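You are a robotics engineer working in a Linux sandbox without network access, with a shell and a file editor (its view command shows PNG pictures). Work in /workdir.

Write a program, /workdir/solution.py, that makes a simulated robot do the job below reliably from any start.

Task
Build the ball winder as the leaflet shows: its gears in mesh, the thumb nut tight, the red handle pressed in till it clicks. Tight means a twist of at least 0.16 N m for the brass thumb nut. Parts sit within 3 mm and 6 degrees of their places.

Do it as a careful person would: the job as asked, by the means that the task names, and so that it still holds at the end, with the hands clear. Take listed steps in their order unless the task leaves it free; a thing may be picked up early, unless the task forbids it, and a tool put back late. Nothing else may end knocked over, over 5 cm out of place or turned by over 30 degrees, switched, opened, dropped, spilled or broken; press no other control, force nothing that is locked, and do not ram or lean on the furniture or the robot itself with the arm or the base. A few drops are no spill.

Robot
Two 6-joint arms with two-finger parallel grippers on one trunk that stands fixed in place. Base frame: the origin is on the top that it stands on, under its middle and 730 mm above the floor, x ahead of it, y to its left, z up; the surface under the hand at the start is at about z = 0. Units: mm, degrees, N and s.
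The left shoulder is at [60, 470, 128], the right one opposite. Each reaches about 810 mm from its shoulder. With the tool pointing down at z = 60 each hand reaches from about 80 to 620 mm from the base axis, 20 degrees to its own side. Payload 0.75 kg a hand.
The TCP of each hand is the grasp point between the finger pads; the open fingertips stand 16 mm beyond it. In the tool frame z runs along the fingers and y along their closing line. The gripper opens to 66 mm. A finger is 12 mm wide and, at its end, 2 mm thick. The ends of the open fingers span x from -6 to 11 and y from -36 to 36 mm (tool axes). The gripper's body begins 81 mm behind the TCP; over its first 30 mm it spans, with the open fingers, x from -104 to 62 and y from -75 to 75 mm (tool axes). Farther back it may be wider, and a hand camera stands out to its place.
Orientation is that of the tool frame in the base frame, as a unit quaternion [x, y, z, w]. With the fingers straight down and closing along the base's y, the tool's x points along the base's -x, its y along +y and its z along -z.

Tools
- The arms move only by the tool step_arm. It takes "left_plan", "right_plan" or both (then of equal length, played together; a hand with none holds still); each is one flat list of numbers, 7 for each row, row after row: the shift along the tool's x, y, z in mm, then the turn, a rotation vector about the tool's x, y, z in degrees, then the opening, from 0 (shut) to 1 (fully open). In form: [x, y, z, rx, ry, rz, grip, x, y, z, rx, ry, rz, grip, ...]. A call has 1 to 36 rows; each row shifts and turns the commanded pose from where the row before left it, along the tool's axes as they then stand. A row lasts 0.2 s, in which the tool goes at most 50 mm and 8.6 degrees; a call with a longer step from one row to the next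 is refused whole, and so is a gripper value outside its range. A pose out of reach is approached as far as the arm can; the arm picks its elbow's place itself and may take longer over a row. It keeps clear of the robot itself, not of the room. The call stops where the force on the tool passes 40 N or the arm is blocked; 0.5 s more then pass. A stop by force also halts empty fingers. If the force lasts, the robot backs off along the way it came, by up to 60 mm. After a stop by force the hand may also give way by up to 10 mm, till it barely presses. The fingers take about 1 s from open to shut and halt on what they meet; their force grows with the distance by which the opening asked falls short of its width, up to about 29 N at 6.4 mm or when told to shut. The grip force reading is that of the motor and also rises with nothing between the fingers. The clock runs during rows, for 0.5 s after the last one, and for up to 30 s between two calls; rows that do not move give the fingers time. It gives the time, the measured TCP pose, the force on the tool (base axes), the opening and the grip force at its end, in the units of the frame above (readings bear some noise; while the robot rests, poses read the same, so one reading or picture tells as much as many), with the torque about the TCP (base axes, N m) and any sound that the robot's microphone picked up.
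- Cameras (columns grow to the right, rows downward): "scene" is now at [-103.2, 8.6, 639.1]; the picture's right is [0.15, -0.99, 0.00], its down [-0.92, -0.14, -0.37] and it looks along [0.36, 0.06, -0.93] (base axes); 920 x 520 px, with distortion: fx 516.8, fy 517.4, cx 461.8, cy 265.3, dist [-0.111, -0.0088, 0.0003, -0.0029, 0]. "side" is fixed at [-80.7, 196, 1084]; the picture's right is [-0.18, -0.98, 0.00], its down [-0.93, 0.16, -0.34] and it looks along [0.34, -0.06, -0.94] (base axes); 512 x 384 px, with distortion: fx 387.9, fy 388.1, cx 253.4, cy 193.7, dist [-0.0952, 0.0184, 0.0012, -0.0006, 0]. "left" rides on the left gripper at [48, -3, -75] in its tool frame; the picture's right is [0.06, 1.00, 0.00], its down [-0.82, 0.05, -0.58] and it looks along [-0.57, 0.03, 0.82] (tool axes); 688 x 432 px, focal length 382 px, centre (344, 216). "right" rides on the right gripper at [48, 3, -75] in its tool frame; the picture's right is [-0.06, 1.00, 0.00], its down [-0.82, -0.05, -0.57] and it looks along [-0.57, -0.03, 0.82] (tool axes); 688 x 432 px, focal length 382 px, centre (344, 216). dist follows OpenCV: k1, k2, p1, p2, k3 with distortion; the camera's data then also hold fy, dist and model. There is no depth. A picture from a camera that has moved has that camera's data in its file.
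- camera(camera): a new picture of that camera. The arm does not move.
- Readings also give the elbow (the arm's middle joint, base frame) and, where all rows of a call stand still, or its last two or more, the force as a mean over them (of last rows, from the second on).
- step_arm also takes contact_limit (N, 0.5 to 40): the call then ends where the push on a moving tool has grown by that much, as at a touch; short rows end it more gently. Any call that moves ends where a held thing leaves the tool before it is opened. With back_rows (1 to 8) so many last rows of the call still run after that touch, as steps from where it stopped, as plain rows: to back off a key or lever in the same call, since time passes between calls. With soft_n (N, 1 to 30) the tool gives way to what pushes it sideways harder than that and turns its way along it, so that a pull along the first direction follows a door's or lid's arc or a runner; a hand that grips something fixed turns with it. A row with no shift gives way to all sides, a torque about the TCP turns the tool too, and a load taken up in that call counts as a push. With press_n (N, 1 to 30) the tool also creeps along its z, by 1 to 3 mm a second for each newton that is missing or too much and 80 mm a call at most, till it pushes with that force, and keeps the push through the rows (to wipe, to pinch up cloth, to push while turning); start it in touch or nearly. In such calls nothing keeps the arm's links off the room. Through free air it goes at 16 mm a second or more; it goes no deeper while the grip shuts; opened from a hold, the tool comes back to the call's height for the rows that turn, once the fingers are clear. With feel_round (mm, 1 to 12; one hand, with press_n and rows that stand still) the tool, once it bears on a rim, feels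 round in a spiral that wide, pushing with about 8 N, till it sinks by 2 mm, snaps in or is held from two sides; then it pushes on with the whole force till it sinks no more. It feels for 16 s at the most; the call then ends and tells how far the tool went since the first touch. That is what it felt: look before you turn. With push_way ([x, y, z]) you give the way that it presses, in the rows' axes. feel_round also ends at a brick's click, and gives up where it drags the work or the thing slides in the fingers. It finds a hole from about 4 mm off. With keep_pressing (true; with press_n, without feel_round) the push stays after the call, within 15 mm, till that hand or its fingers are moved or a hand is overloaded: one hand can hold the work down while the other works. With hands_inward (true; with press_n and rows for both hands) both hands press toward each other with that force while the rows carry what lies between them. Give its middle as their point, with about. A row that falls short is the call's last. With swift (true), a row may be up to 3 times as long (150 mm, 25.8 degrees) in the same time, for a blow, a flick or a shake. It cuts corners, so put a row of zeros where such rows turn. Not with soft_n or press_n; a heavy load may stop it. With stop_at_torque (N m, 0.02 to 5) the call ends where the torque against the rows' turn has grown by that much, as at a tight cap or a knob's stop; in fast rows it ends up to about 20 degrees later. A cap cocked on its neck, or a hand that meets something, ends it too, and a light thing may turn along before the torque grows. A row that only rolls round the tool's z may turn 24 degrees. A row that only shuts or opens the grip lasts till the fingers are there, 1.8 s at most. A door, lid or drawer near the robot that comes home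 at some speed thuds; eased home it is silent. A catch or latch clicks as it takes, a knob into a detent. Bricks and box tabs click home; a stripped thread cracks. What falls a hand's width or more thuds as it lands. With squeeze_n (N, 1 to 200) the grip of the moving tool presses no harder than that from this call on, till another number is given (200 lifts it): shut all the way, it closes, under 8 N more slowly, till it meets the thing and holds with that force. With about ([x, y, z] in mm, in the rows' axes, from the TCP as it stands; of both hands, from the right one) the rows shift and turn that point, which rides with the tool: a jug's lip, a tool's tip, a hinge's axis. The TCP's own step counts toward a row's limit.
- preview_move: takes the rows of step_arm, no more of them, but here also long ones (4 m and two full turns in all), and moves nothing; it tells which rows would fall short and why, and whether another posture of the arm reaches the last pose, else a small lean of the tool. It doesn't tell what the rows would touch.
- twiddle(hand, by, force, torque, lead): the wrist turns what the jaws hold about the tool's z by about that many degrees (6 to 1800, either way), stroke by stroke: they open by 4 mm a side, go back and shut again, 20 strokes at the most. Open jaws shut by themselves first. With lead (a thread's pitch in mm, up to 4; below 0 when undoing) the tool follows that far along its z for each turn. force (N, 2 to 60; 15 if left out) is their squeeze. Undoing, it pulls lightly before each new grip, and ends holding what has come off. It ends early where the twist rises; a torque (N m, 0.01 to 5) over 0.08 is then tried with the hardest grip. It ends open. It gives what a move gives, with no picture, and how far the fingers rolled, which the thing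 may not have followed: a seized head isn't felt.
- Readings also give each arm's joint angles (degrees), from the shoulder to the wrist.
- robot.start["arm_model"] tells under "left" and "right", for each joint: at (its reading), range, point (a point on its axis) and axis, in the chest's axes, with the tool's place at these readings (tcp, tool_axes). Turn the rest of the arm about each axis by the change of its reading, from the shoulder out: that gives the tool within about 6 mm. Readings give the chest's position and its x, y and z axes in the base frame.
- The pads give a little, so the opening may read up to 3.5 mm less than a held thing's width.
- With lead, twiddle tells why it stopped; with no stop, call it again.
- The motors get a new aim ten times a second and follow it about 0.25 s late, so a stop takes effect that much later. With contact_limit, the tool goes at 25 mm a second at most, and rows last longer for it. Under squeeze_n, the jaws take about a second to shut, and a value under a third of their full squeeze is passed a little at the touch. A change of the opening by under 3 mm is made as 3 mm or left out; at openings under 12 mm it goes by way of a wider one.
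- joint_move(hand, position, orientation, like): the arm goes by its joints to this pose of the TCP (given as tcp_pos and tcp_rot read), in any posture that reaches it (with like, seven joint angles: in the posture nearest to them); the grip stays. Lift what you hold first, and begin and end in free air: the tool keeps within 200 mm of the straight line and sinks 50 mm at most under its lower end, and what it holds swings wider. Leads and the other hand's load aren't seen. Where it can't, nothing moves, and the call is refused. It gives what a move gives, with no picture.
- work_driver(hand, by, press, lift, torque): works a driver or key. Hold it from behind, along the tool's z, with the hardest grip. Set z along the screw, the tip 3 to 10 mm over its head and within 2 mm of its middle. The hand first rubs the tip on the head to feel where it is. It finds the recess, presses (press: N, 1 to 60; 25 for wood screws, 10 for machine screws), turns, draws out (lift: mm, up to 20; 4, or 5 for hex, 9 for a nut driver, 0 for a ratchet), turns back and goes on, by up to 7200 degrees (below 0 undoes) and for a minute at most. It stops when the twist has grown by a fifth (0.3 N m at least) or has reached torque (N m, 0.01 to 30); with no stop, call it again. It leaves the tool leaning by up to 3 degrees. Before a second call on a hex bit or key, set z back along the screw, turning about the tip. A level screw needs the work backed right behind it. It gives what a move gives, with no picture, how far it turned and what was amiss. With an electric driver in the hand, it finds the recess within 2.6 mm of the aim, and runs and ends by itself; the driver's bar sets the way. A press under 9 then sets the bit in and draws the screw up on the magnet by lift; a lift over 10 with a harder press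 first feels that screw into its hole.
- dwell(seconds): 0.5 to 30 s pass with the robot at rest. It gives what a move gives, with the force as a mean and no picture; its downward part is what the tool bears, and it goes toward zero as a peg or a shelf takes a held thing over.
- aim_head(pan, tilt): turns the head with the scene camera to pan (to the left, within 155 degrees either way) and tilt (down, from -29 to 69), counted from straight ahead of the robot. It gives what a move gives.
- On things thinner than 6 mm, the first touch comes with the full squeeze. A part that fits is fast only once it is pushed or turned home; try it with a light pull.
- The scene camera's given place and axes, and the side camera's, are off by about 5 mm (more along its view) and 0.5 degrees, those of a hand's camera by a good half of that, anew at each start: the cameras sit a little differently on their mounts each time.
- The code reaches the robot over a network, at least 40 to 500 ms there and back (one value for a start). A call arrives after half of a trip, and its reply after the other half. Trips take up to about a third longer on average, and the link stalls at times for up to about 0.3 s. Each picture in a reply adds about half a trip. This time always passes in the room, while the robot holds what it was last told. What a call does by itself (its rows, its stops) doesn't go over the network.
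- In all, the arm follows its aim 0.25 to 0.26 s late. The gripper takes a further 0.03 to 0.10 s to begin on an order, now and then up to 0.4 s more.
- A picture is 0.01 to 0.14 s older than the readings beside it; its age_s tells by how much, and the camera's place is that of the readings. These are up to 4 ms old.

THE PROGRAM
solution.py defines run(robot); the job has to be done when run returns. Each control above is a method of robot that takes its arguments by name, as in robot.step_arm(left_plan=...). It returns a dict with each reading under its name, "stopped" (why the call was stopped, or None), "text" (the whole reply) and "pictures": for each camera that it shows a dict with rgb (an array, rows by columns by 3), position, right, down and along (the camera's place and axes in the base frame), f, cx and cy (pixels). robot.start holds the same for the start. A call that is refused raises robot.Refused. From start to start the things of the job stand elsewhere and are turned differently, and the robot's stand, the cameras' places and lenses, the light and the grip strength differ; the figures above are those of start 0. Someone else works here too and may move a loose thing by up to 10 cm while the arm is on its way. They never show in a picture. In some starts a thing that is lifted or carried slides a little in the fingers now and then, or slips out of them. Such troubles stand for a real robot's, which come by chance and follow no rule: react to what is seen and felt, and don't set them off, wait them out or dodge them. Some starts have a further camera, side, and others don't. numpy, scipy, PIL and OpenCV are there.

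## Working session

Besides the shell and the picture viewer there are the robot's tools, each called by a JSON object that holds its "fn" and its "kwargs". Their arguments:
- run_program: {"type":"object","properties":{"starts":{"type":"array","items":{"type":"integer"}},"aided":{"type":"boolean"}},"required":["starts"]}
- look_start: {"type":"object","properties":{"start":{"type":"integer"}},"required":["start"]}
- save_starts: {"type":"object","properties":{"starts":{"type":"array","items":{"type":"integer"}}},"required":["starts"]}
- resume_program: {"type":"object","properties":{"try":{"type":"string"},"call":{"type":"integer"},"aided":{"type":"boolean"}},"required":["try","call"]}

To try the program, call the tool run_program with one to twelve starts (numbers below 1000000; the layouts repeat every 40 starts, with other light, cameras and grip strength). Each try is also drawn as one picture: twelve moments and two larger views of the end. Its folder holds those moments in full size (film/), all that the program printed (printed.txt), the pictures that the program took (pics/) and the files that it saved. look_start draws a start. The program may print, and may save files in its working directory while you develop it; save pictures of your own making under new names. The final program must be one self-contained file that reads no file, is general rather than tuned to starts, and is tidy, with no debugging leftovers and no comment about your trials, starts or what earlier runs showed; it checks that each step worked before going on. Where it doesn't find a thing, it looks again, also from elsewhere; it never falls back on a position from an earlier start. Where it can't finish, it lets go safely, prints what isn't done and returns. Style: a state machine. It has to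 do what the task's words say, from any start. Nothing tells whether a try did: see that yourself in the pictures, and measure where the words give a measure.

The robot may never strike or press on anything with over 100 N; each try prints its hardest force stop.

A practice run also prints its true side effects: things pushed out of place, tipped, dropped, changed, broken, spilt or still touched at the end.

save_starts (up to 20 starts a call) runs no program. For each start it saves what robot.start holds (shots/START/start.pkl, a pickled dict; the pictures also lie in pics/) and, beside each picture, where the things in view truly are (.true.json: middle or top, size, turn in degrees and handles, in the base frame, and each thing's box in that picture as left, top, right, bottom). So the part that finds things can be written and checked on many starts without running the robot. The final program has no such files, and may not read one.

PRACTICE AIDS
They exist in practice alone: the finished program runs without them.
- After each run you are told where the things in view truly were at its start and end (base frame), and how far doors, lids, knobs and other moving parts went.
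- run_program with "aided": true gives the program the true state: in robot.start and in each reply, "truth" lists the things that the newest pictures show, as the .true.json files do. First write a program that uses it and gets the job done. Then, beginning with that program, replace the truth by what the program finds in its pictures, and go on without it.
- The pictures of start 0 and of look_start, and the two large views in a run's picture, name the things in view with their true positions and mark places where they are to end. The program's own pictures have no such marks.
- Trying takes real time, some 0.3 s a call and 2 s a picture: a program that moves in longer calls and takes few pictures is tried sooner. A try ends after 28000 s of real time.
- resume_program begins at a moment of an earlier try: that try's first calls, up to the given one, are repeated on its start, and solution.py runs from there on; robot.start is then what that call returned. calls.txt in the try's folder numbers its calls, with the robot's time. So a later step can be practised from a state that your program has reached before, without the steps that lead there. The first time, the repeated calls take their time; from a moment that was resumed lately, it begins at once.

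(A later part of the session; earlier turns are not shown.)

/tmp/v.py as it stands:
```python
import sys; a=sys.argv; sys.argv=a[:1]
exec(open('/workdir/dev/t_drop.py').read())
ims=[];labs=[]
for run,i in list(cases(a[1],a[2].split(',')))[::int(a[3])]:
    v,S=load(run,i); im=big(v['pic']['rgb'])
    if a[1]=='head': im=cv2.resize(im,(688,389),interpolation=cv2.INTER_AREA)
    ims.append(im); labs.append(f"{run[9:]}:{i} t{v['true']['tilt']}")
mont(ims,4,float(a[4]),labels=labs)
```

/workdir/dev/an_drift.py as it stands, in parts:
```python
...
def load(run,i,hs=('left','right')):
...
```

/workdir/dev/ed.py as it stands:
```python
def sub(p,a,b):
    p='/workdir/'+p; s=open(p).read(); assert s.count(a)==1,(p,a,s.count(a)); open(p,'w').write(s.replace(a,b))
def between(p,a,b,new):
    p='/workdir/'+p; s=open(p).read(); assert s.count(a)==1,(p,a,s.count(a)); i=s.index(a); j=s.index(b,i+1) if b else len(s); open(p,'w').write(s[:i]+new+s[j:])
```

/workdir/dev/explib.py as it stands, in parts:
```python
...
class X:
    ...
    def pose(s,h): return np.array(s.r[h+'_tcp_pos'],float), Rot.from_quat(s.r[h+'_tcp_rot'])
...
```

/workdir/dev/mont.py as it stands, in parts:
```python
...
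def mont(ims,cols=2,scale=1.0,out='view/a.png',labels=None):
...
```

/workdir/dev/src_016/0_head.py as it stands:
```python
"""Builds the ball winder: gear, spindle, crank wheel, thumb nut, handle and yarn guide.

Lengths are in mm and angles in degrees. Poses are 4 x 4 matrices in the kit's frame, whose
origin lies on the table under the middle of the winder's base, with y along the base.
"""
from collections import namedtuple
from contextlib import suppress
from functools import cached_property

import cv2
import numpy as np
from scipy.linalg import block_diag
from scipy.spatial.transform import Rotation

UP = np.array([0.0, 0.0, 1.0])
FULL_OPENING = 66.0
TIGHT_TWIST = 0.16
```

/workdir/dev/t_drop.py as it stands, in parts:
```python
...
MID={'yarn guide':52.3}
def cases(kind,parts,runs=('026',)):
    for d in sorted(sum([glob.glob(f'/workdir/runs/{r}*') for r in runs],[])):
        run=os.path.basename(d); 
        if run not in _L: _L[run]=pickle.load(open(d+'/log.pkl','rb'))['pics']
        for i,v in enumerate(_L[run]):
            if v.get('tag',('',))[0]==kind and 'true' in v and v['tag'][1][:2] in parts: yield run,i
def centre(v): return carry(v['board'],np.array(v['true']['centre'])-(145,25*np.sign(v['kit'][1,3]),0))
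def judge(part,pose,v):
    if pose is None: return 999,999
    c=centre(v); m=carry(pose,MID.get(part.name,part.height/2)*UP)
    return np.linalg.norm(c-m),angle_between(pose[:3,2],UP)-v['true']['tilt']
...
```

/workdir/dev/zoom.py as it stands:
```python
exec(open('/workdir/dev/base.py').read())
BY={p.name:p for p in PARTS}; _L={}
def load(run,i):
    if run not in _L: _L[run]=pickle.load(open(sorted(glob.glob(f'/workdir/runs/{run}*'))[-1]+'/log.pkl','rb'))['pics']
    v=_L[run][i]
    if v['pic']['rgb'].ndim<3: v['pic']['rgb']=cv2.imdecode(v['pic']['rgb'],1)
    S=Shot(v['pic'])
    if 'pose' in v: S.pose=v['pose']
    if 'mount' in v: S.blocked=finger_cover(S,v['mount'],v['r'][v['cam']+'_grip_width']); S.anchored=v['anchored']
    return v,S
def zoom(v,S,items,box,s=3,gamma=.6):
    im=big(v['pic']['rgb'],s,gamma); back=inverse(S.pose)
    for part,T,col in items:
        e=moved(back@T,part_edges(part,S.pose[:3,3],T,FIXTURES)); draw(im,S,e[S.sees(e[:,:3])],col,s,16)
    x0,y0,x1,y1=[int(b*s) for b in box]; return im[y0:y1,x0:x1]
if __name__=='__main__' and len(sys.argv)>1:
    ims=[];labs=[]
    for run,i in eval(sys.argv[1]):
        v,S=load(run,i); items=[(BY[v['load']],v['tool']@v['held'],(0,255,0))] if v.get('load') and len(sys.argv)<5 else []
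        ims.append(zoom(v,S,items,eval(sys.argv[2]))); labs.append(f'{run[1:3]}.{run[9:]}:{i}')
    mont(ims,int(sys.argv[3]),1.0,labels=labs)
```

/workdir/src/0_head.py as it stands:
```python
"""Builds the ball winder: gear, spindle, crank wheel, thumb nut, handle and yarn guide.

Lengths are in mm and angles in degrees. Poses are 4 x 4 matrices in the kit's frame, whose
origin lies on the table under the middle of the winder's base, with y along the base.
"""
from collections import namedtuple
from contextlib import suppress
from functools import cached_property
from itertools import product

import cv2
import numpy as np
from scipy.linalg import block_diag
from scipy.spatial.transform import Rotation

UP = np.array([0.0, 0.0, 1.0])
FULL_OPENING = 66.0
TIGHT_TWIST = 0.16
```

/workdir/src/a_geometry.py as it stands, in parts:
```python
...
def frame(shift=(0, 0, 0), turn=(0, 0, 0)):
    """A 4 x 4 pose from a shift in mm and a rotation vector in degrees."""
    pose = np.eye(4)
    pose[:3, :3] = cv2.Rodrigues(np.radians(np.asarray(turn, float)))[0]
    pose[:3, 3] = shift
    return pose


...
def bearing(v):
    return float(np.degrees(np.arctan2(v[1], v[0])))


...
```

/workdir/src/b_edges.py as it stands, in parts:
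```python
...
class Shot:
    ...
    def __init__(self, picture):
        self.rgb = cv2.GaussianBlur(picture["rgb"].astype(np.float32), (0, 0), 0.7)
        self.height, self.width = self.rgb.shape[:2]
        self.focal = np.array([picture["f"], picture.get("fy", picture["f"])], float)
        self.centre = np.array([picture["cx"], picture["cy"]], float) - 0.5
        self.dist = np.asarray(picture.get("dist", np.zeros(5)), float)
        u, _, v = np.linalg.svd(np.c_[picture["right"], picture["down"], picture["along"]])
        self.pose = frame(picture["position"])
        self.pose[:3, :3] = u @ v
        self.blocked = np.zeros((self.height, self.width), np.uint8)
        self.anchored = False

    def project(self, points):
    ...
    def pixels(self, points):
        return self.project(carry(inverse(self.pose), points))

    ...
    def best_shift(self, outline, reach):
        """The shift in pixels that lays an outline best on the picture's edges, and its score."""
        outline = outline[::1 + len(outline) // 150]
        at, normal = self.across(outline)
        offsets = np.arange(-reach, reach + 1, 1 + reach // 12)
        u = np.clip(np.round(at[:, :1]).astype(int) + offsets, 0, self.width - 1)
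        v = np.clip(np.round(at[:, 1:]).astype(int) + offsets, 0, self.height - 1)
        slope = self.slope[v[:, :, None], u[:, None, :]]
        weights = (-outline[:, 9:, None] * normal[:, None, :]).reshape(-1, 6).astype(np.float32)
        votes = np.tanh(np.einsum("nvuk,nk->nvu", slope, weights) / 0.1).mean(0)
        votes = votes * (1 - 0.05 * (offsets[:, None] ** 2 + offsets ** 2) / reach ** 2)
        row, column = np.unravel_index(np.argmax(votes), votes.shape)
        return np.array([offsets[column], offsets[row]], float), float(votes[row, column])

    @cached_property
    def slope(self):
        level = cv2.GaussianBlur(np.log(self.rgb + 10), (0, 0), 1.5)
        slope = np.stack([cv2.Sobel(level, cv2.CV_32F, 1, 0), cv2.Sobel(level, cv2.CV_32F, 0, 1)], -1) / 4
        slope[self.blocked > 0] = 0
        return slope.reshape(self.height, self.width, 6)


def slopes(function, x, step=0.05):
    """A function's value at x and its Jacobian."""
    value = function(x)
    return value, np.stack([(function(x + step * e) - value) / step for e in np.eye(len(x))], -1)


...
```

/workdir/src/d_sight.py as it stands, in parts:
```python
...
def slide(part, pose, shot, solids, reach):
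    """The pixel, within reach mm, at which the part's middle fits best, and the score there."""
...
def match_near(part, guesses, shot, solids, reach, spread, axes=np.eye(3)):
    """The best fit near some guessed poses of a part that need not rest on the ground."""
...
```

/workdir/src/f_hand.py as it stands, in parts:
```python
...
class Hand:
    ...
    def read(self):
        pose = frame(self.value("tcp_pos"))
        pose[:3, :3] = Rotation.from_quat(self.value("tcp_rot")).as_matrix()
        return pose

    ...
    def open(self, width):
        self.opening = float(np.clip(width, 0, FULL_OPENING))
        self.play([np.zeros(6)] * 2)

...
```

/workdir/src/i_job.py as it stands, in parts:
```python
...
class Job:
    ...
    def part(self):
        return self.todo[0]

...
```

View /workdir/view/a.png

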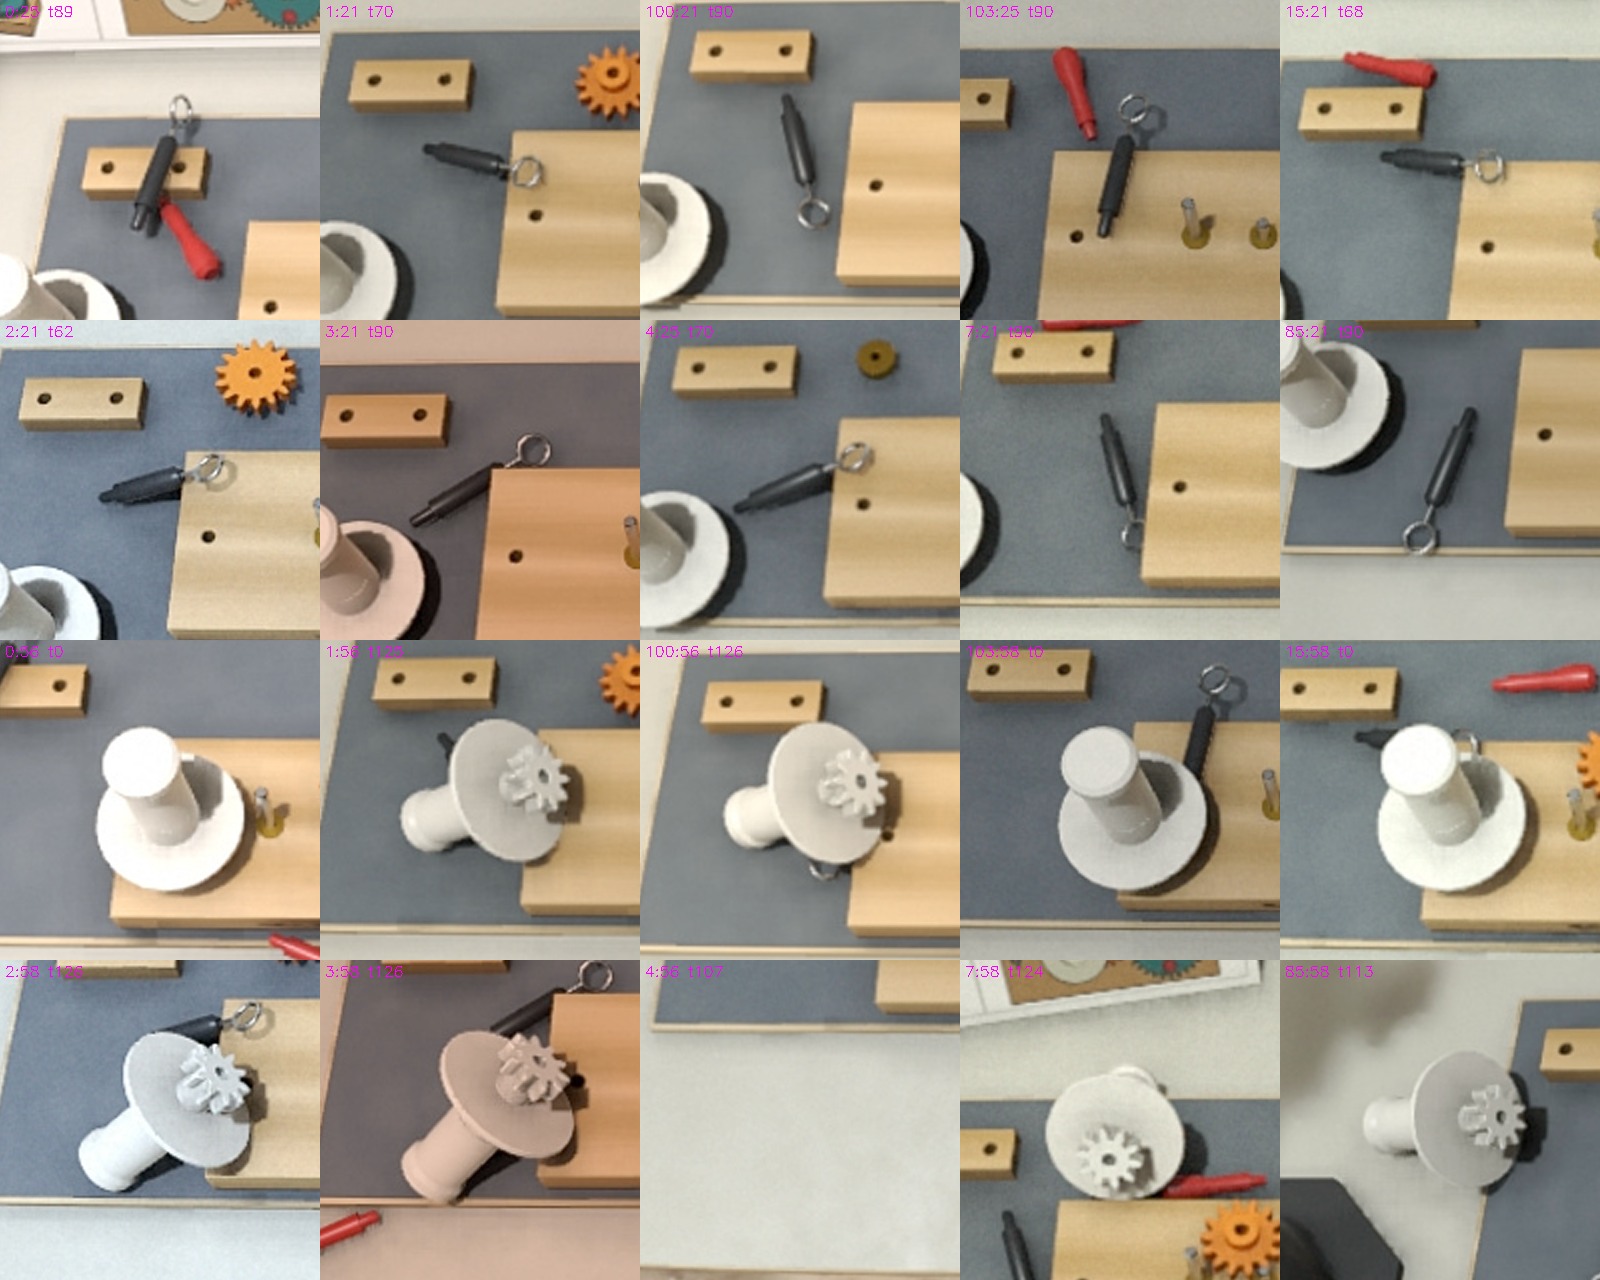

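```bash
cd /workdir && cp -r src dev/src_026 && python3 - <<'E'
exec(open('dev/ed.py').read())
sub('src/b_edges.py',"""        self.anchored = False
""","""        self.anchored, self.blurred = False, {}
""")
sub('src/b_edges.py',"""        offsets = np.arange(-reach, reach + 1, 1 + reach // 12)
""","""        step = 1 + reach // 12
        offsets = np.arange(-reach, reach + 1, step)
""")
sub('src/b_edges.py',"slope = self.slope[v","slope = self.slope(max(0.7 * step, 1.5))[v")
between('src/b_edges.py',"    @cached_property\n","\n\ndef slopes",'''    def slope(self, blur):
        """How the colours change to the right and downward, at this scale in pixels."""
        if blur not in self.blurred:
            level = cv2.GaussianBlur(np.log(self.rgb + 10), (0, 0), blur) * blur / 6
            slope = np.stack([cv2.Sobel(level, cv2.CV_32F, 1, 0), cv2.Sobel(level, cv2.CV_32F, 0, 1)], -1)
            slope[self.blocked > 0] = 0
            self.blurred[blur] = slope.reshape(self.height, self.width, 6)
        return self.blurred[blur]
''')
sub('src/0_head.py',"from functools import cached_property\n","")
E
(python3 dev/t_drop.py head sp,ya > /tmp/a.txt 2>&1 &) ; python3 dev/t_drop.py hand sp,ya;  sleep 200; cat /tmp/a.txt
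```

```text
yarn guide | 0:26 t89 q0.44 **e324/-0** | 0:27 t89 q0.52 **e55/4** | 1:22 t70 q0.33 **e38/-70** | 1:23 t70 q0.49 **e78/21** | 100:22 t90 q0.50 **e26/17** | 100:23 t90 q0.37 **e47/-90** | 103:26 t90 q0.51 | 103:27 t90 q0.57 **e56/-5** | 15:22 t68 q0.42 **e22/27** | 15:23 t68 q0.42 **e17/17** | 2:22 t62 q0.48 **e26/32** | 2:23 t62 q0.53 **e5/32** | 3:22 t90 q0.54 **e71/-1** | 3:23 t90 q0.52 **e31/-1** | 4:26 t70 q0.43 **e40/28** | 4:27 t70 q0.51 **e29/30** | 7:22 t90 q0.52 **e30/1** | 7:23 t90 q0.48 **e12/-1** | 85:22 t90 q0.47 **e323/-0** | 85:23 t90 q0.36 **e28/0**
spindle | 0:57 t0 q0.76 | 0:58 t0 q0.80 | 1:57 t125 q0.37 **e436/-23** | 1:58 t125 q0.23 **e43/-116** | 100:57 t126 q0.21 **e19/-117** | 100:58 t126 q0.23 **e29/-126** | 103:59 t0 q0.80 | 103:60 t0 q0.82 | 15:59 t0 q0.81 | 15:60 t0 q0.65 | 2:59 t126 q0.31 **e35/-126** | 2:60 t126 q0.27 **e41/-115** | 3:59 t126 q0.22 **e37/-116** | 3:60 t126 q0.29 **e155/-112** | 7:59 t124 q0.28 **e22/-18** | 7:60 t124 q0.23 **e54/-124** | 85:59 t113 q0.38 **e154/-10** | 85:60 t113 q0.25 **e206/-17**
good 7 of 38 6.4 s each
```

```bash
cd /workdir && cat /tmp/a.txt; python3 /tmp/v.py hand ya 1 0.6
```

```text
(no output)
```

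View /workdir/view/a.png

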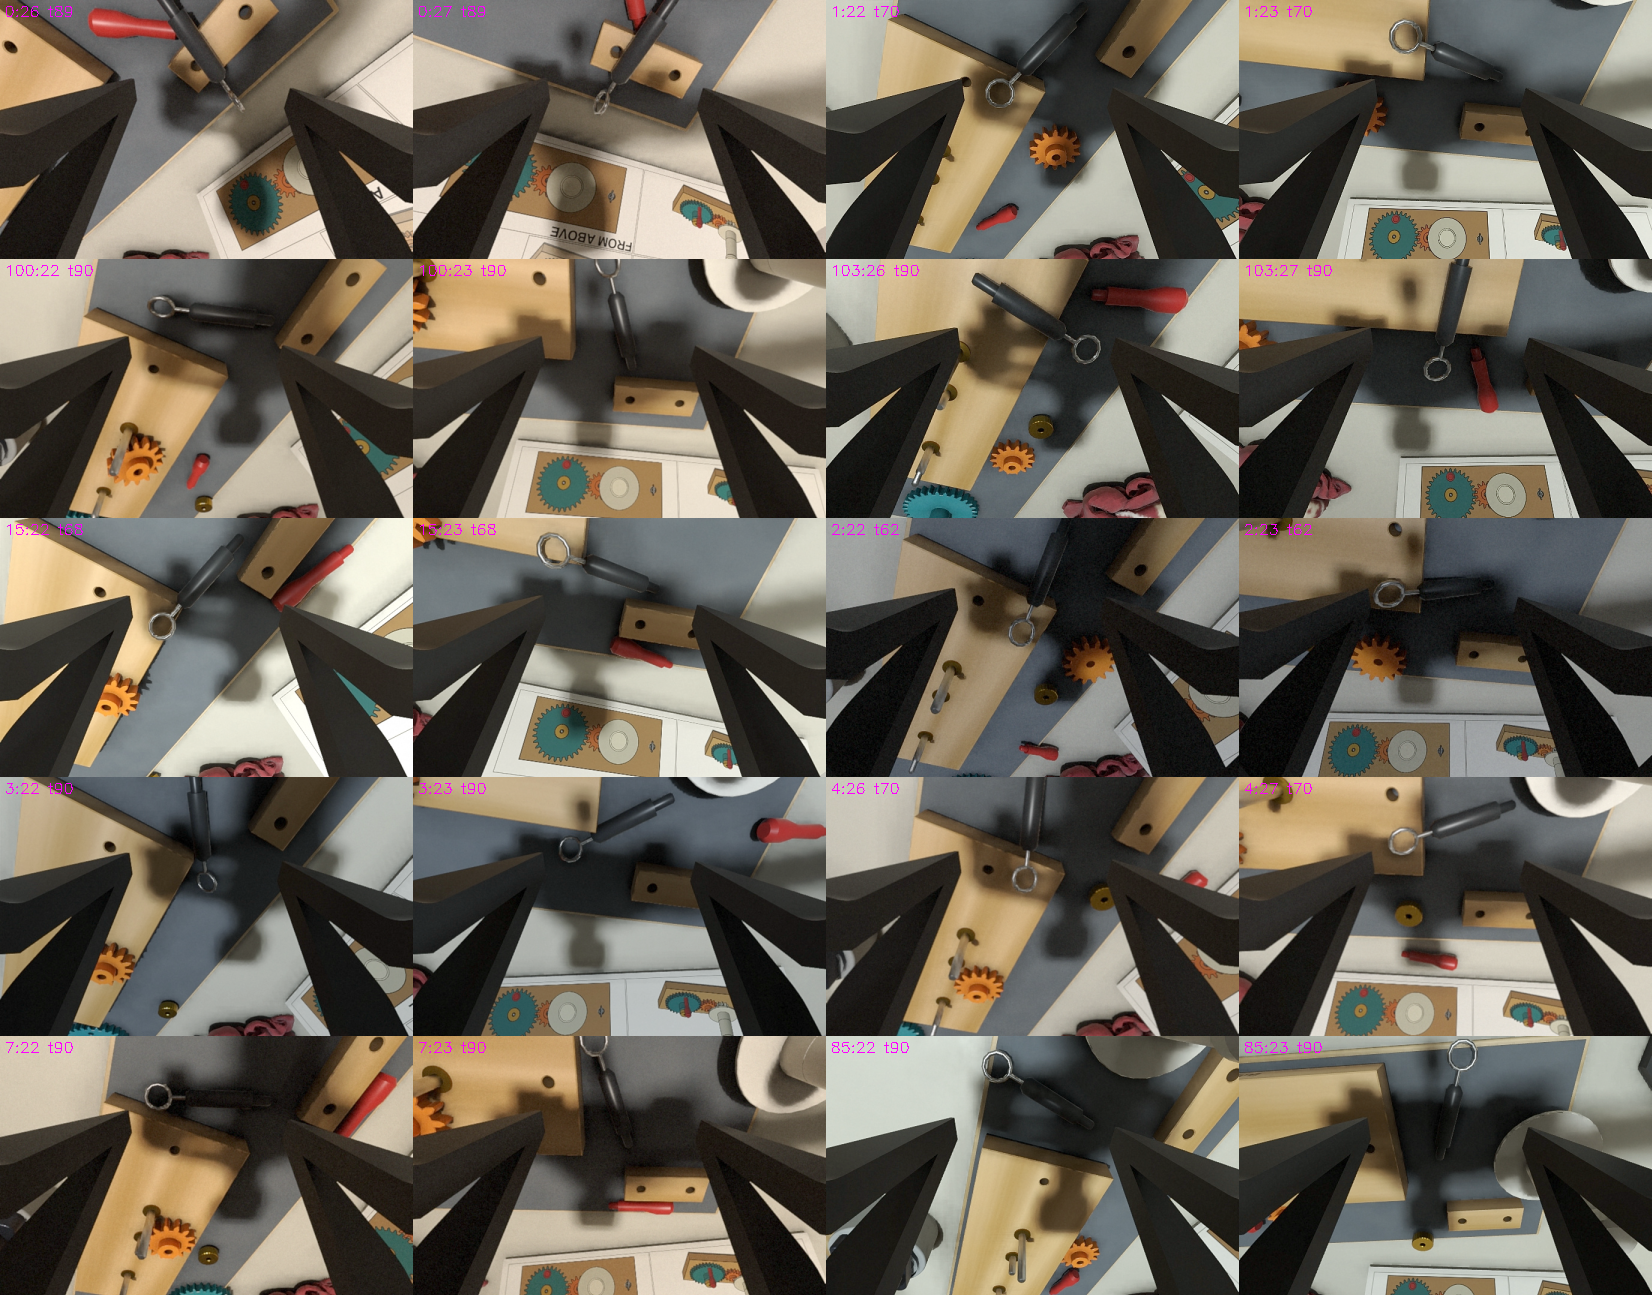

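```bash
cd /workdir && cat /tmp/a.txt; cat dev/t_loop.py; cat dev/t_plan.py; grep -n "GUIDE\|\.body" src/*.py | grep -v "^src/h_\|GUIDE_Y" | cut -c1-170
```

```text
import sys; sys.argv=sys.argv[:1]
exec(open('/workdir/dev/zoom.py').read())
cases=[]
for d in sorted(glob.glob('/workdir/runs/01[678]_*')):
    run=os.path.basename(d); load(run,0)
    for i,v in enumerate(_L[run]):
        g=[(T,q) for n,T,q in v['fits'] if n=='yarn guide']
        if len(g)==2 and v['cam']!='scene' and not v.get('load') and g[1][0][2,2]>0.95 and abs(g[0][0][0,3]-g[1][0][0,3])<3: cases.append((run,i,g[0][0]))
class Loop:
    middle=92.9*UP
    def outline(self,eye):
        e=GUIDE.outline(eye); return e[e[:,2]>75]
ims=[]
for run,i,pose in cases:
    v,S=load(run,i)
    square = pose @ frame(turn=-wrap(bearing(pose[:3, 0]), 180) * UP)
    out=[]
    for a in (-12,-6,0,6,12):
        s=refine(Loop(),square@frame(turn=a*UP),[S],[],(1.0,1.0,0.7,0.3,0.3,5),reaches=(5,4,3,2))
        out.append((round(wrap(bearing(s.pose[:3,0]),180),1),round(s.quality,2)))
    full=max((refine(GUIDE,square@frame(turn=a*UP),[S],FIXTURES,(0.7,)*5+(5,),reaches=(4,3,2)) for a in (-8,0,8)),key=lambda s:s.quality)
    print(run,i,'seat' if pose[0,3]<50 else 'hold',out,round(wrap(bearing(full.pose[:3,0]),180),1))
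    u,w=S.pixels(carry(pose,(0,0,88))); ims.append(zoom(v,S,[],(u-30,w-50,u+30,w+50),4))
mont(ims,11,1.0,labels=[f'{r[1:3]}.{r[9:]}:{i}' for r,i,_ in cases])
print('----')
def loop_edges(eye):
    G=GUIDE; views=unit(eye-G.loop)
    keep=np.abs(np.sum(G.normals*views,1))<0.13
    e=samples(G.loop,unit(np.cross(G.normals,views)),G.normals,ANY)[keep]
    core=np.unique((G.loop-1.65*G.normals).round(3),axis=0)
    d=core[None]-e[:,None,:3]; v=views[keep][:,None]
    t=np.sum(d*v,2); off=np.linalg.norm(d-t[...,None]*v,axis=2)
    return e[~np.any((off<1.4)&(t>0),1)]
class Loop2:
    middle=92.9*UP
    def outline(self,eye): return loop_edges(eye)
for run,i,pose in cases:
    v,S=load(run,i)
    square = pose @ frame(turn=-wrap(bearing(pose[:3, 0]), 180) * UP)
    out=[]
    for a in range(-16,17,4):
        s=refine(Loop2(),square@frame(turn=a*UP),[S],[],(1.0,1.0,0.7,0.3,0.3,2),reaches=(4,3,2))
        out.append((round(wrap(bearing(s.pose[:3,0]),180)),round(100*s.quality)))
    print(run[1:],i,'seat' if pose[0,3]<50 else 'hold',' '.join('%d:%d'%o for o in out),'=>',max(out,key=lambda o:o[1]))
print('=====')
def dense(S,pose,sat,k):
    e=moved(inverse(S.pose)@pose,loop_edges(carry(inverse(pose),S.pose[:3,3]))); e=e[S.sees(e[:,:3])]
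    at,n=S.across(e)
    g=np.mgrid[-6:6.1:0.5,-6:6.1:1].reshape(2,-1).T
    P=at[:,None]+g[None]
    lv=lambda d: np.log(S.colours(P+d*n[:,None])+10)
    r=lv(-k)-lv(k)
    # chroma weighs more than brightness
    m=r.mean(2,keepdims=True); mag=np.sqrt(np.sum((r-m)**2,2)*CH+3*m[...,0]**2)
    return np.tanh(mag/sat).mean(0).max()
for CH,sat,k in ((1,0.15,1),(6,0.2,1),(1,0.08,1)):
  print(CH,sat,k)
  for run,i,pose in cases:
    v,S=load(run,i)
    square = pose @ frame(turn=-wrap(bearing(pose[:3, 0]), 180) * UP)
    A=np.arange(-90,90,2); sc=np.array([dense(S,square@frame(turn=a*UP),sat,k) for a in A])
    print(f'{run[1:3]}.{run[9:]}:{i} {A[sc.argmax()]} {sc.max():.2f}/{sc[np.abs(A)<=2].max():.2f}',end=' | ')
  print()
exec(open('/workdir/dev/base.py').read())
class R:
    Refused=Exception
    def __init__(s,i): s.start=start(i)
    def camera(s,camera): return dict(pictures={camera:s.start['pictures'][camera]})
for i in eval(sys.argv[1]):
    b=Bench(R(i)); S=Shot(b.picture('scene')); b.kit=find_kit(S); S=b.overview(*b.reading['head pan, tilt']); grey=mat_grey(S,FIXTURES)
    row=f'{i:2d}'; t=time.time()
    for p in PARTS:
        s=find_part(p,S,grey,FIXTURES+b.standing(),None,[GUIDE_STAND]*(p is GUIDE)); b.poses[p]=s.pose; row+=f' {s.quality:.2f}'
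    row+=f' g{np.linalg.norm(s.pose[:3,3]-GUIDE_STAND[:3,3]):.0f}'; b.poses[GUIDE]=GUIDE_STAND
    for p in PARTS:
        try: g=plan_grasp(b,p)
        except Setback as e: row+=f' | {e}'; continue
        held=inverse(g.pose)@b.poses[p]; c=crowding([g.pose],g.opening,b.obstacles(but=p))[0]; del b.poses[p]
        row+=f' |{g.hand.side[0]} t{tilt_of(g.pose):.0f} c{c:.0f}'+(' narrow' if g.opening-g.hold.width<15 else '')
        g.hand.load,g.hand.held,hand=p,held,g.hand
        if g.hold is not TOP_HOLDS[p]:
            row+=f' z{g.hold.z}'
            if seat_costs(b,p)[b.other(hand)]>=40 or takeovers(p,held)[0][0]>=30: row+=' RELAY'; plan_rest(b,hand); hand=None
            else: tool,g2=plan_meeting(b,hand); row+=f' meet{tilt_of(tool):.0f}/{tilt_of(g2.pose):.0f}'; held=inverse(g2.pose)@tool@held; hand=g2.hand
        if hand:
            seat,cost=plan_seat(b,hand,p,held); row+=f' s{cost:.0f}'
            if cost>=40: row+=' RELAY'; plan_rest(b,g.hand)
        g.hand.load=None; b.poses[p]=frame(seat_of(b,p),(0,0,180*(p is WHEEL)))
    print(row,f'{time.time()-t:.0f}s',flush=True)
src/c_things.py:98:        self.body, self.spins = self, (0, 120 / teeth, -120 / teeth) if teeth else (0,)
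src/c_things.py:147:        self.body = Part(name, tone, [(0, pin)] + [point for point in profile if point[1] >= pin][1:])
src/c_things.py:171:GUIDE = LoopedPart("yarn guide", DARK, [(0, 0), (2.9, 0), (4, 1.2), (4, 16), (6.5, 16), (6.5, 66), (3, 70), (0, 70)],
src/c_things.py:173:PARTS = [GEAR, SPINDLE, WHEEL, NUT, HANDLE, GUIDE]
src/c_things.py:174:PEGS = [HANDLE, GUIDE]
src/d_sight.py:15:    GUIDE: lambda a, b, light: (light < -0.5) & (np.abs(a) < 0.25) & (np.abs(b) < 0.3),
src/d_sight.py:25:    GUIDE: ((90,), (78, 102), (0,)),
src/d_sight.py:187:    seen = match_again(part.body, pose, [], shot, solids, 6, doubt)
src/d_sight.py:197:    fits = [refine(GUIDE, pose @ frame(turn=angle * UP), [shot], solids, (0.7,) * 5 + (3,), reaches=(6, 4, 3, 2))
src/d_sight.py:238:    if part in (SPINDLE, GUIDE):
src/i_job.py:85:        mounts = [bench.board @ GUIDE_STAND] * (part is GUIDE) + mounts_of(bench, part) * (part is self.part and self.grasps > 0)
src/i_job.py:143:        if part is not GUIDE and not hand.load:
src/i_job.py:150:            if part is GUIDE:
src/i_job.py:176:            found = seen.quality > (0.25 if part is GUIDE and is_mounted(bench, part, pose) else 0.55)
src/i_job.py:201:            self.seat = frame(seat_of(bench, part), (spin - wrap(spin, 180) * (part is GUIDE)) * UP)
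src/i_job.py:229:        seen = match_again(part.body, hand.pose @ hand.held, turned, shot, FIXTURES + self.bench.standing(), 6,
src/i_job.py:233:        telling = part is not GUIDE or self.setbacks or np.linalg.norm((held - hand.held)[:3, 3]) > 3.5
src/i_job.py:236:        elif part is not GUIDE and self.grasp.hold is TOP_HOLDS[part]:
src/i_job.py:305:        return {NUT: self.screw, HANDLE: self.press, GUIDE: self.press}.get(self.part, self.lower)
src/i_job.py:345:            if self.part is GUIDE or self.follow_hole(shot):
src/i_job.py:458:            if self.clicked or (part is GUIDE and force > 10 and self.height < 1):
src/i_job.py:477:        seen = match_again(part.body, pose, [shifted(pose, 12 * UP)], shot, solids, 4, (1, 1, 4, 2, 2, 4))
src/i_job.py:481:        if part is GUIDE and self.grasps < 8 and self.inspect(hand, GUIDE):
src/i_job.py:482:            if abs(wrap(bearing(bench.poses[GUIDE][:3, 0]), 180)) > 3.5:
```

```bash
cd /workdir && cat /tmp/a.txt; cat > dev/t_true.py <<'E'
# fits the true pose of each dropped guide and spindle from the head picture, near the told centre and tilt
import sys; a=sys.argv; sys.argv=a[:1]
exec(open('/workdir/dev/t_drop.py').read())
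T={}; ims=[]; labs=[]
for run,i in list(cases('head',['ya','sp']))[1::2]:
    v,S=load(run,i); part=BY[v['tag'][1]]; c=centre(v); t=v['true']['tilt']; mid=MID.get(part.name,part.height/2)*UP
    G=[frame(c,w*UP)@frame(turn=(t,0,0))@frame(-mid,s*UP) for w in range(0,360,4) for s in ((0,25,-25,50,-50,75) if part is GUIDE else (0,))]
    t0=time.time(); s=match_near(part,G,S,FIXTURES,4,(2,2,1,2,2,3)); 
    T[run,part.name]=s.pose
    print(run,part.name,t,v['true']['yaw'],'head %.0f'%bearing(s.pose[:3,2]),'q%.2f'%s.quality,'slide %.2f'%slide(part,s.pose,S,FIXTURES,1)[1],'e%.1f/%.1f'%judge(part,s.pose,v),'%.1f ms'%((time.time()-t0)/len(G)*1e3))
    u,w=S.pixels(c); ims.append(zoom(v,S,[(part,s.pose,(0,255,0))],(max(u-55,0),min(w-55,400),max(u-55,0)+110,min(w-55,400)+110),3)); labs.append(run[9:])
pickle.dump(T,open('dev/true26.pkl','wb')); mont(ims,5,1.0,labels=labs)
E
python3 dev/t_true.py
```

```text
026_start0 yarn guide 89 -102.0 head -0 q0.50 slide 0.93 e1.8/-0.4 1.7 ms
026_start0 spindle 0 68.0 head -173 q0.68 slide 0.64 e0.5/0.6 3.3 ms
026_start1 yarn guide 70 -90.0 head -112 q0.75 slide 0.87 e1.0/0.3 1.6 ms
026_start1 spindle 125 -63.0 head 92 q0.65 slide 0.84 e0.5/-0.1 3.5 ms
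026_start100 yarn guide 90 109.0 head -161 q0.72 slide 0.97 e0.7/0.1 1.7 ms
026_start100 spindle 126 -118.0 head 87 q0.60 slide 0.85 e0.2/-0.1 3.2 ms
026_start103 yarn guide 90 80.0 head -10 q0.67 slide 1.00 e1.5/-1.2 1.7 ms
026_start103 spindle 0 -117.0 head -147 q0.74 slide 0.67 e0.8/0.4 3.3 ms
026_start15 yarn guide 68 135.0 head -107 q0.70 slide 0.97 e1.1/0.9 1.6 ms
026_start15 spindle 0 -120.0 head 175 q0.69 slide 0.64 e0.8/0.4 3.1 ms
026_start2 yarn guide 62 -119.0 head 130 q0.48 slide 0.97 e8.5/0.2 1.5 ms
026_start2 spindle 126 172.0 head 111 q0.65 slide 0.88 e0.6/-0.3 3.7 ms
026_start3 yarn guide 90 -145.0 head -55 q0.76 slide 0.86 e0.7/1.0 1.6 ms
026_start3 spindle 126 168.0 head 121 q0.70 slide 0.88 e0.3/-0.3 3.4 ms
026_start4 yarn guide 70 -123.0 head -72 q0.59 slide 0.93 e6.4/-0.9 1.6 ms
026_start4 spindle 107 -36.0 head 30 q0.00 slide 0.03 e3.5/0.0 3.4 ms
026_start7 yarn guide 90 -71.0 head -160 q0.83 slide 0.98 e0.9/0.8 1.6 ms
026_start7 spindle 124 136.0 head 2 q0.64 slide 0.54 e0.8/0.3 3.3 ms
026_start85 yarn guide 90 75.0 head 163 q0.67 slide 0.88 e1.0/0.3 1.6 ms
026_start85 spindle 113 105.0 head 83 q0.46 slide 0.47 e0.3/-0.2 3.4 ms
```

View /workdir/view/a.png

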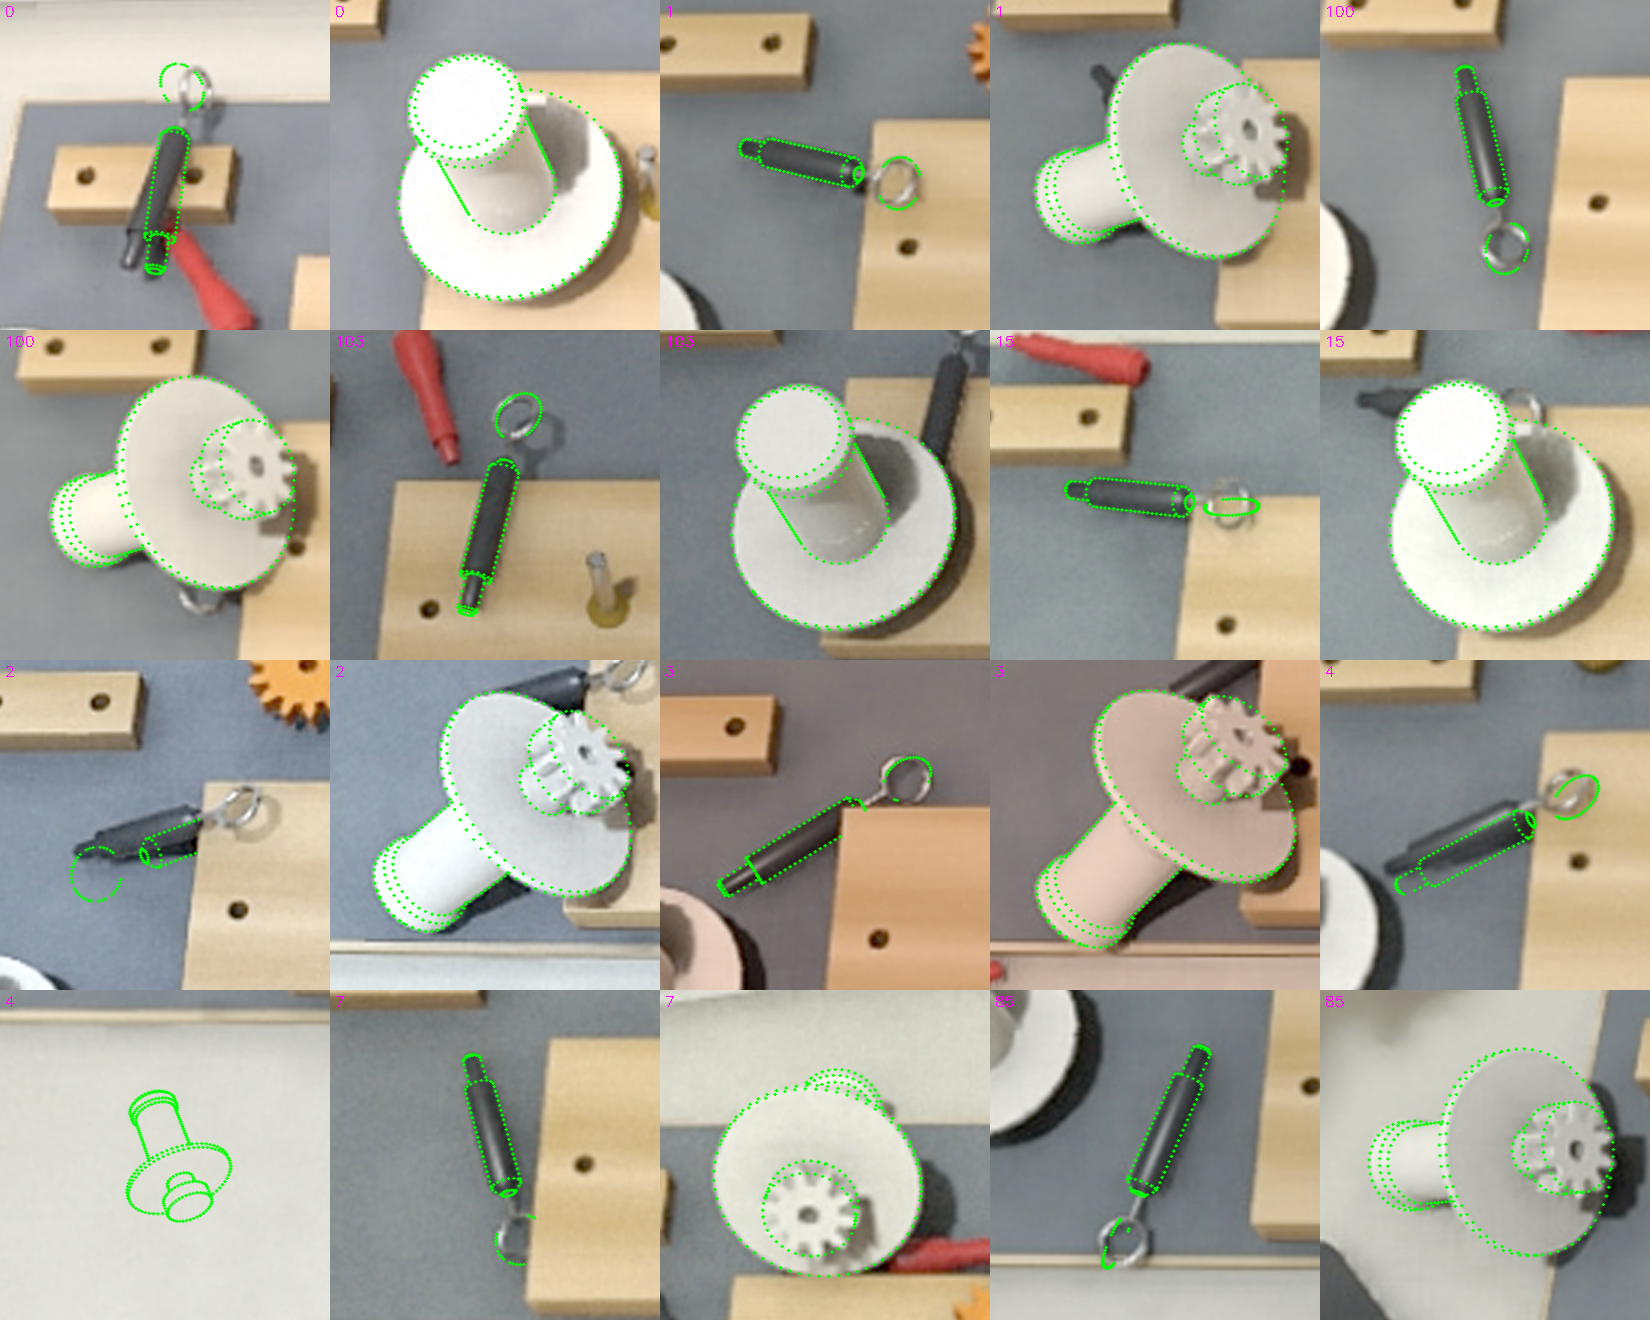

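```bash
cd /workdir && cat /tmp/a.txt; ps aux | grep t_drop | head -3; ls -la runs/*/log.pkl | awk '{print $5,$9}' | tr '\n' ' '
```

```text
agent     2642  0.0  0.0   4320  2644 ?        S    07:40   0:00 grep t_drop
27951189 runs/004_start0/log.pkl 25142392 runs/005_start0/log.pkl 14423231 runs/006_start1/log.pkl 14423044 runs/006_start2/log.pkl 14423238 runs/006_start3/log.pkl 8123209 runs/007_start10/log.pkl 17250111 runs/008_start0/log.pkl 21581797 runs/009_start0/log.pkl 4429748 runs/010_start0/log.pkl 11970057 runs/012_start0/log.pkl 10215581 runs/013_start0/log.pkl 15109000 runs/014_start0/log.pkl 21110795 runs/015_start1/log.pkl 24468079 runs/015_start2/log.pkl 19904027 runs/015_start3/log.pkl 3268407 runs/020_start17/log.pkl 24387982 runs/021_start22/log.pkl 16906205 runs/022_start22/log.pkl 7673397 runs/023_start17/log.pkl 40788684 runs/024_start65/log.pkl 40625805 runs/024_start77/log.pkl 40334460 runs/025_start88/log.pkl 10439122 runs/026_start0/log.pkl 9881610 runs/026_start1/log.pkl 10065804 runs/026_start100/log.pkl 11156510 runs/026_start103/log.pkl 10528296 runs/026_start15/log.pkl 11804029 runs/026_start2/log.pkl 9810099 runs/026_start3/log.pkl 10315113 runs/026_start4/log.pkl 11791681 runs/026_start7/log.pkl 9814996 runs/026_start85/log.pkl 
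```

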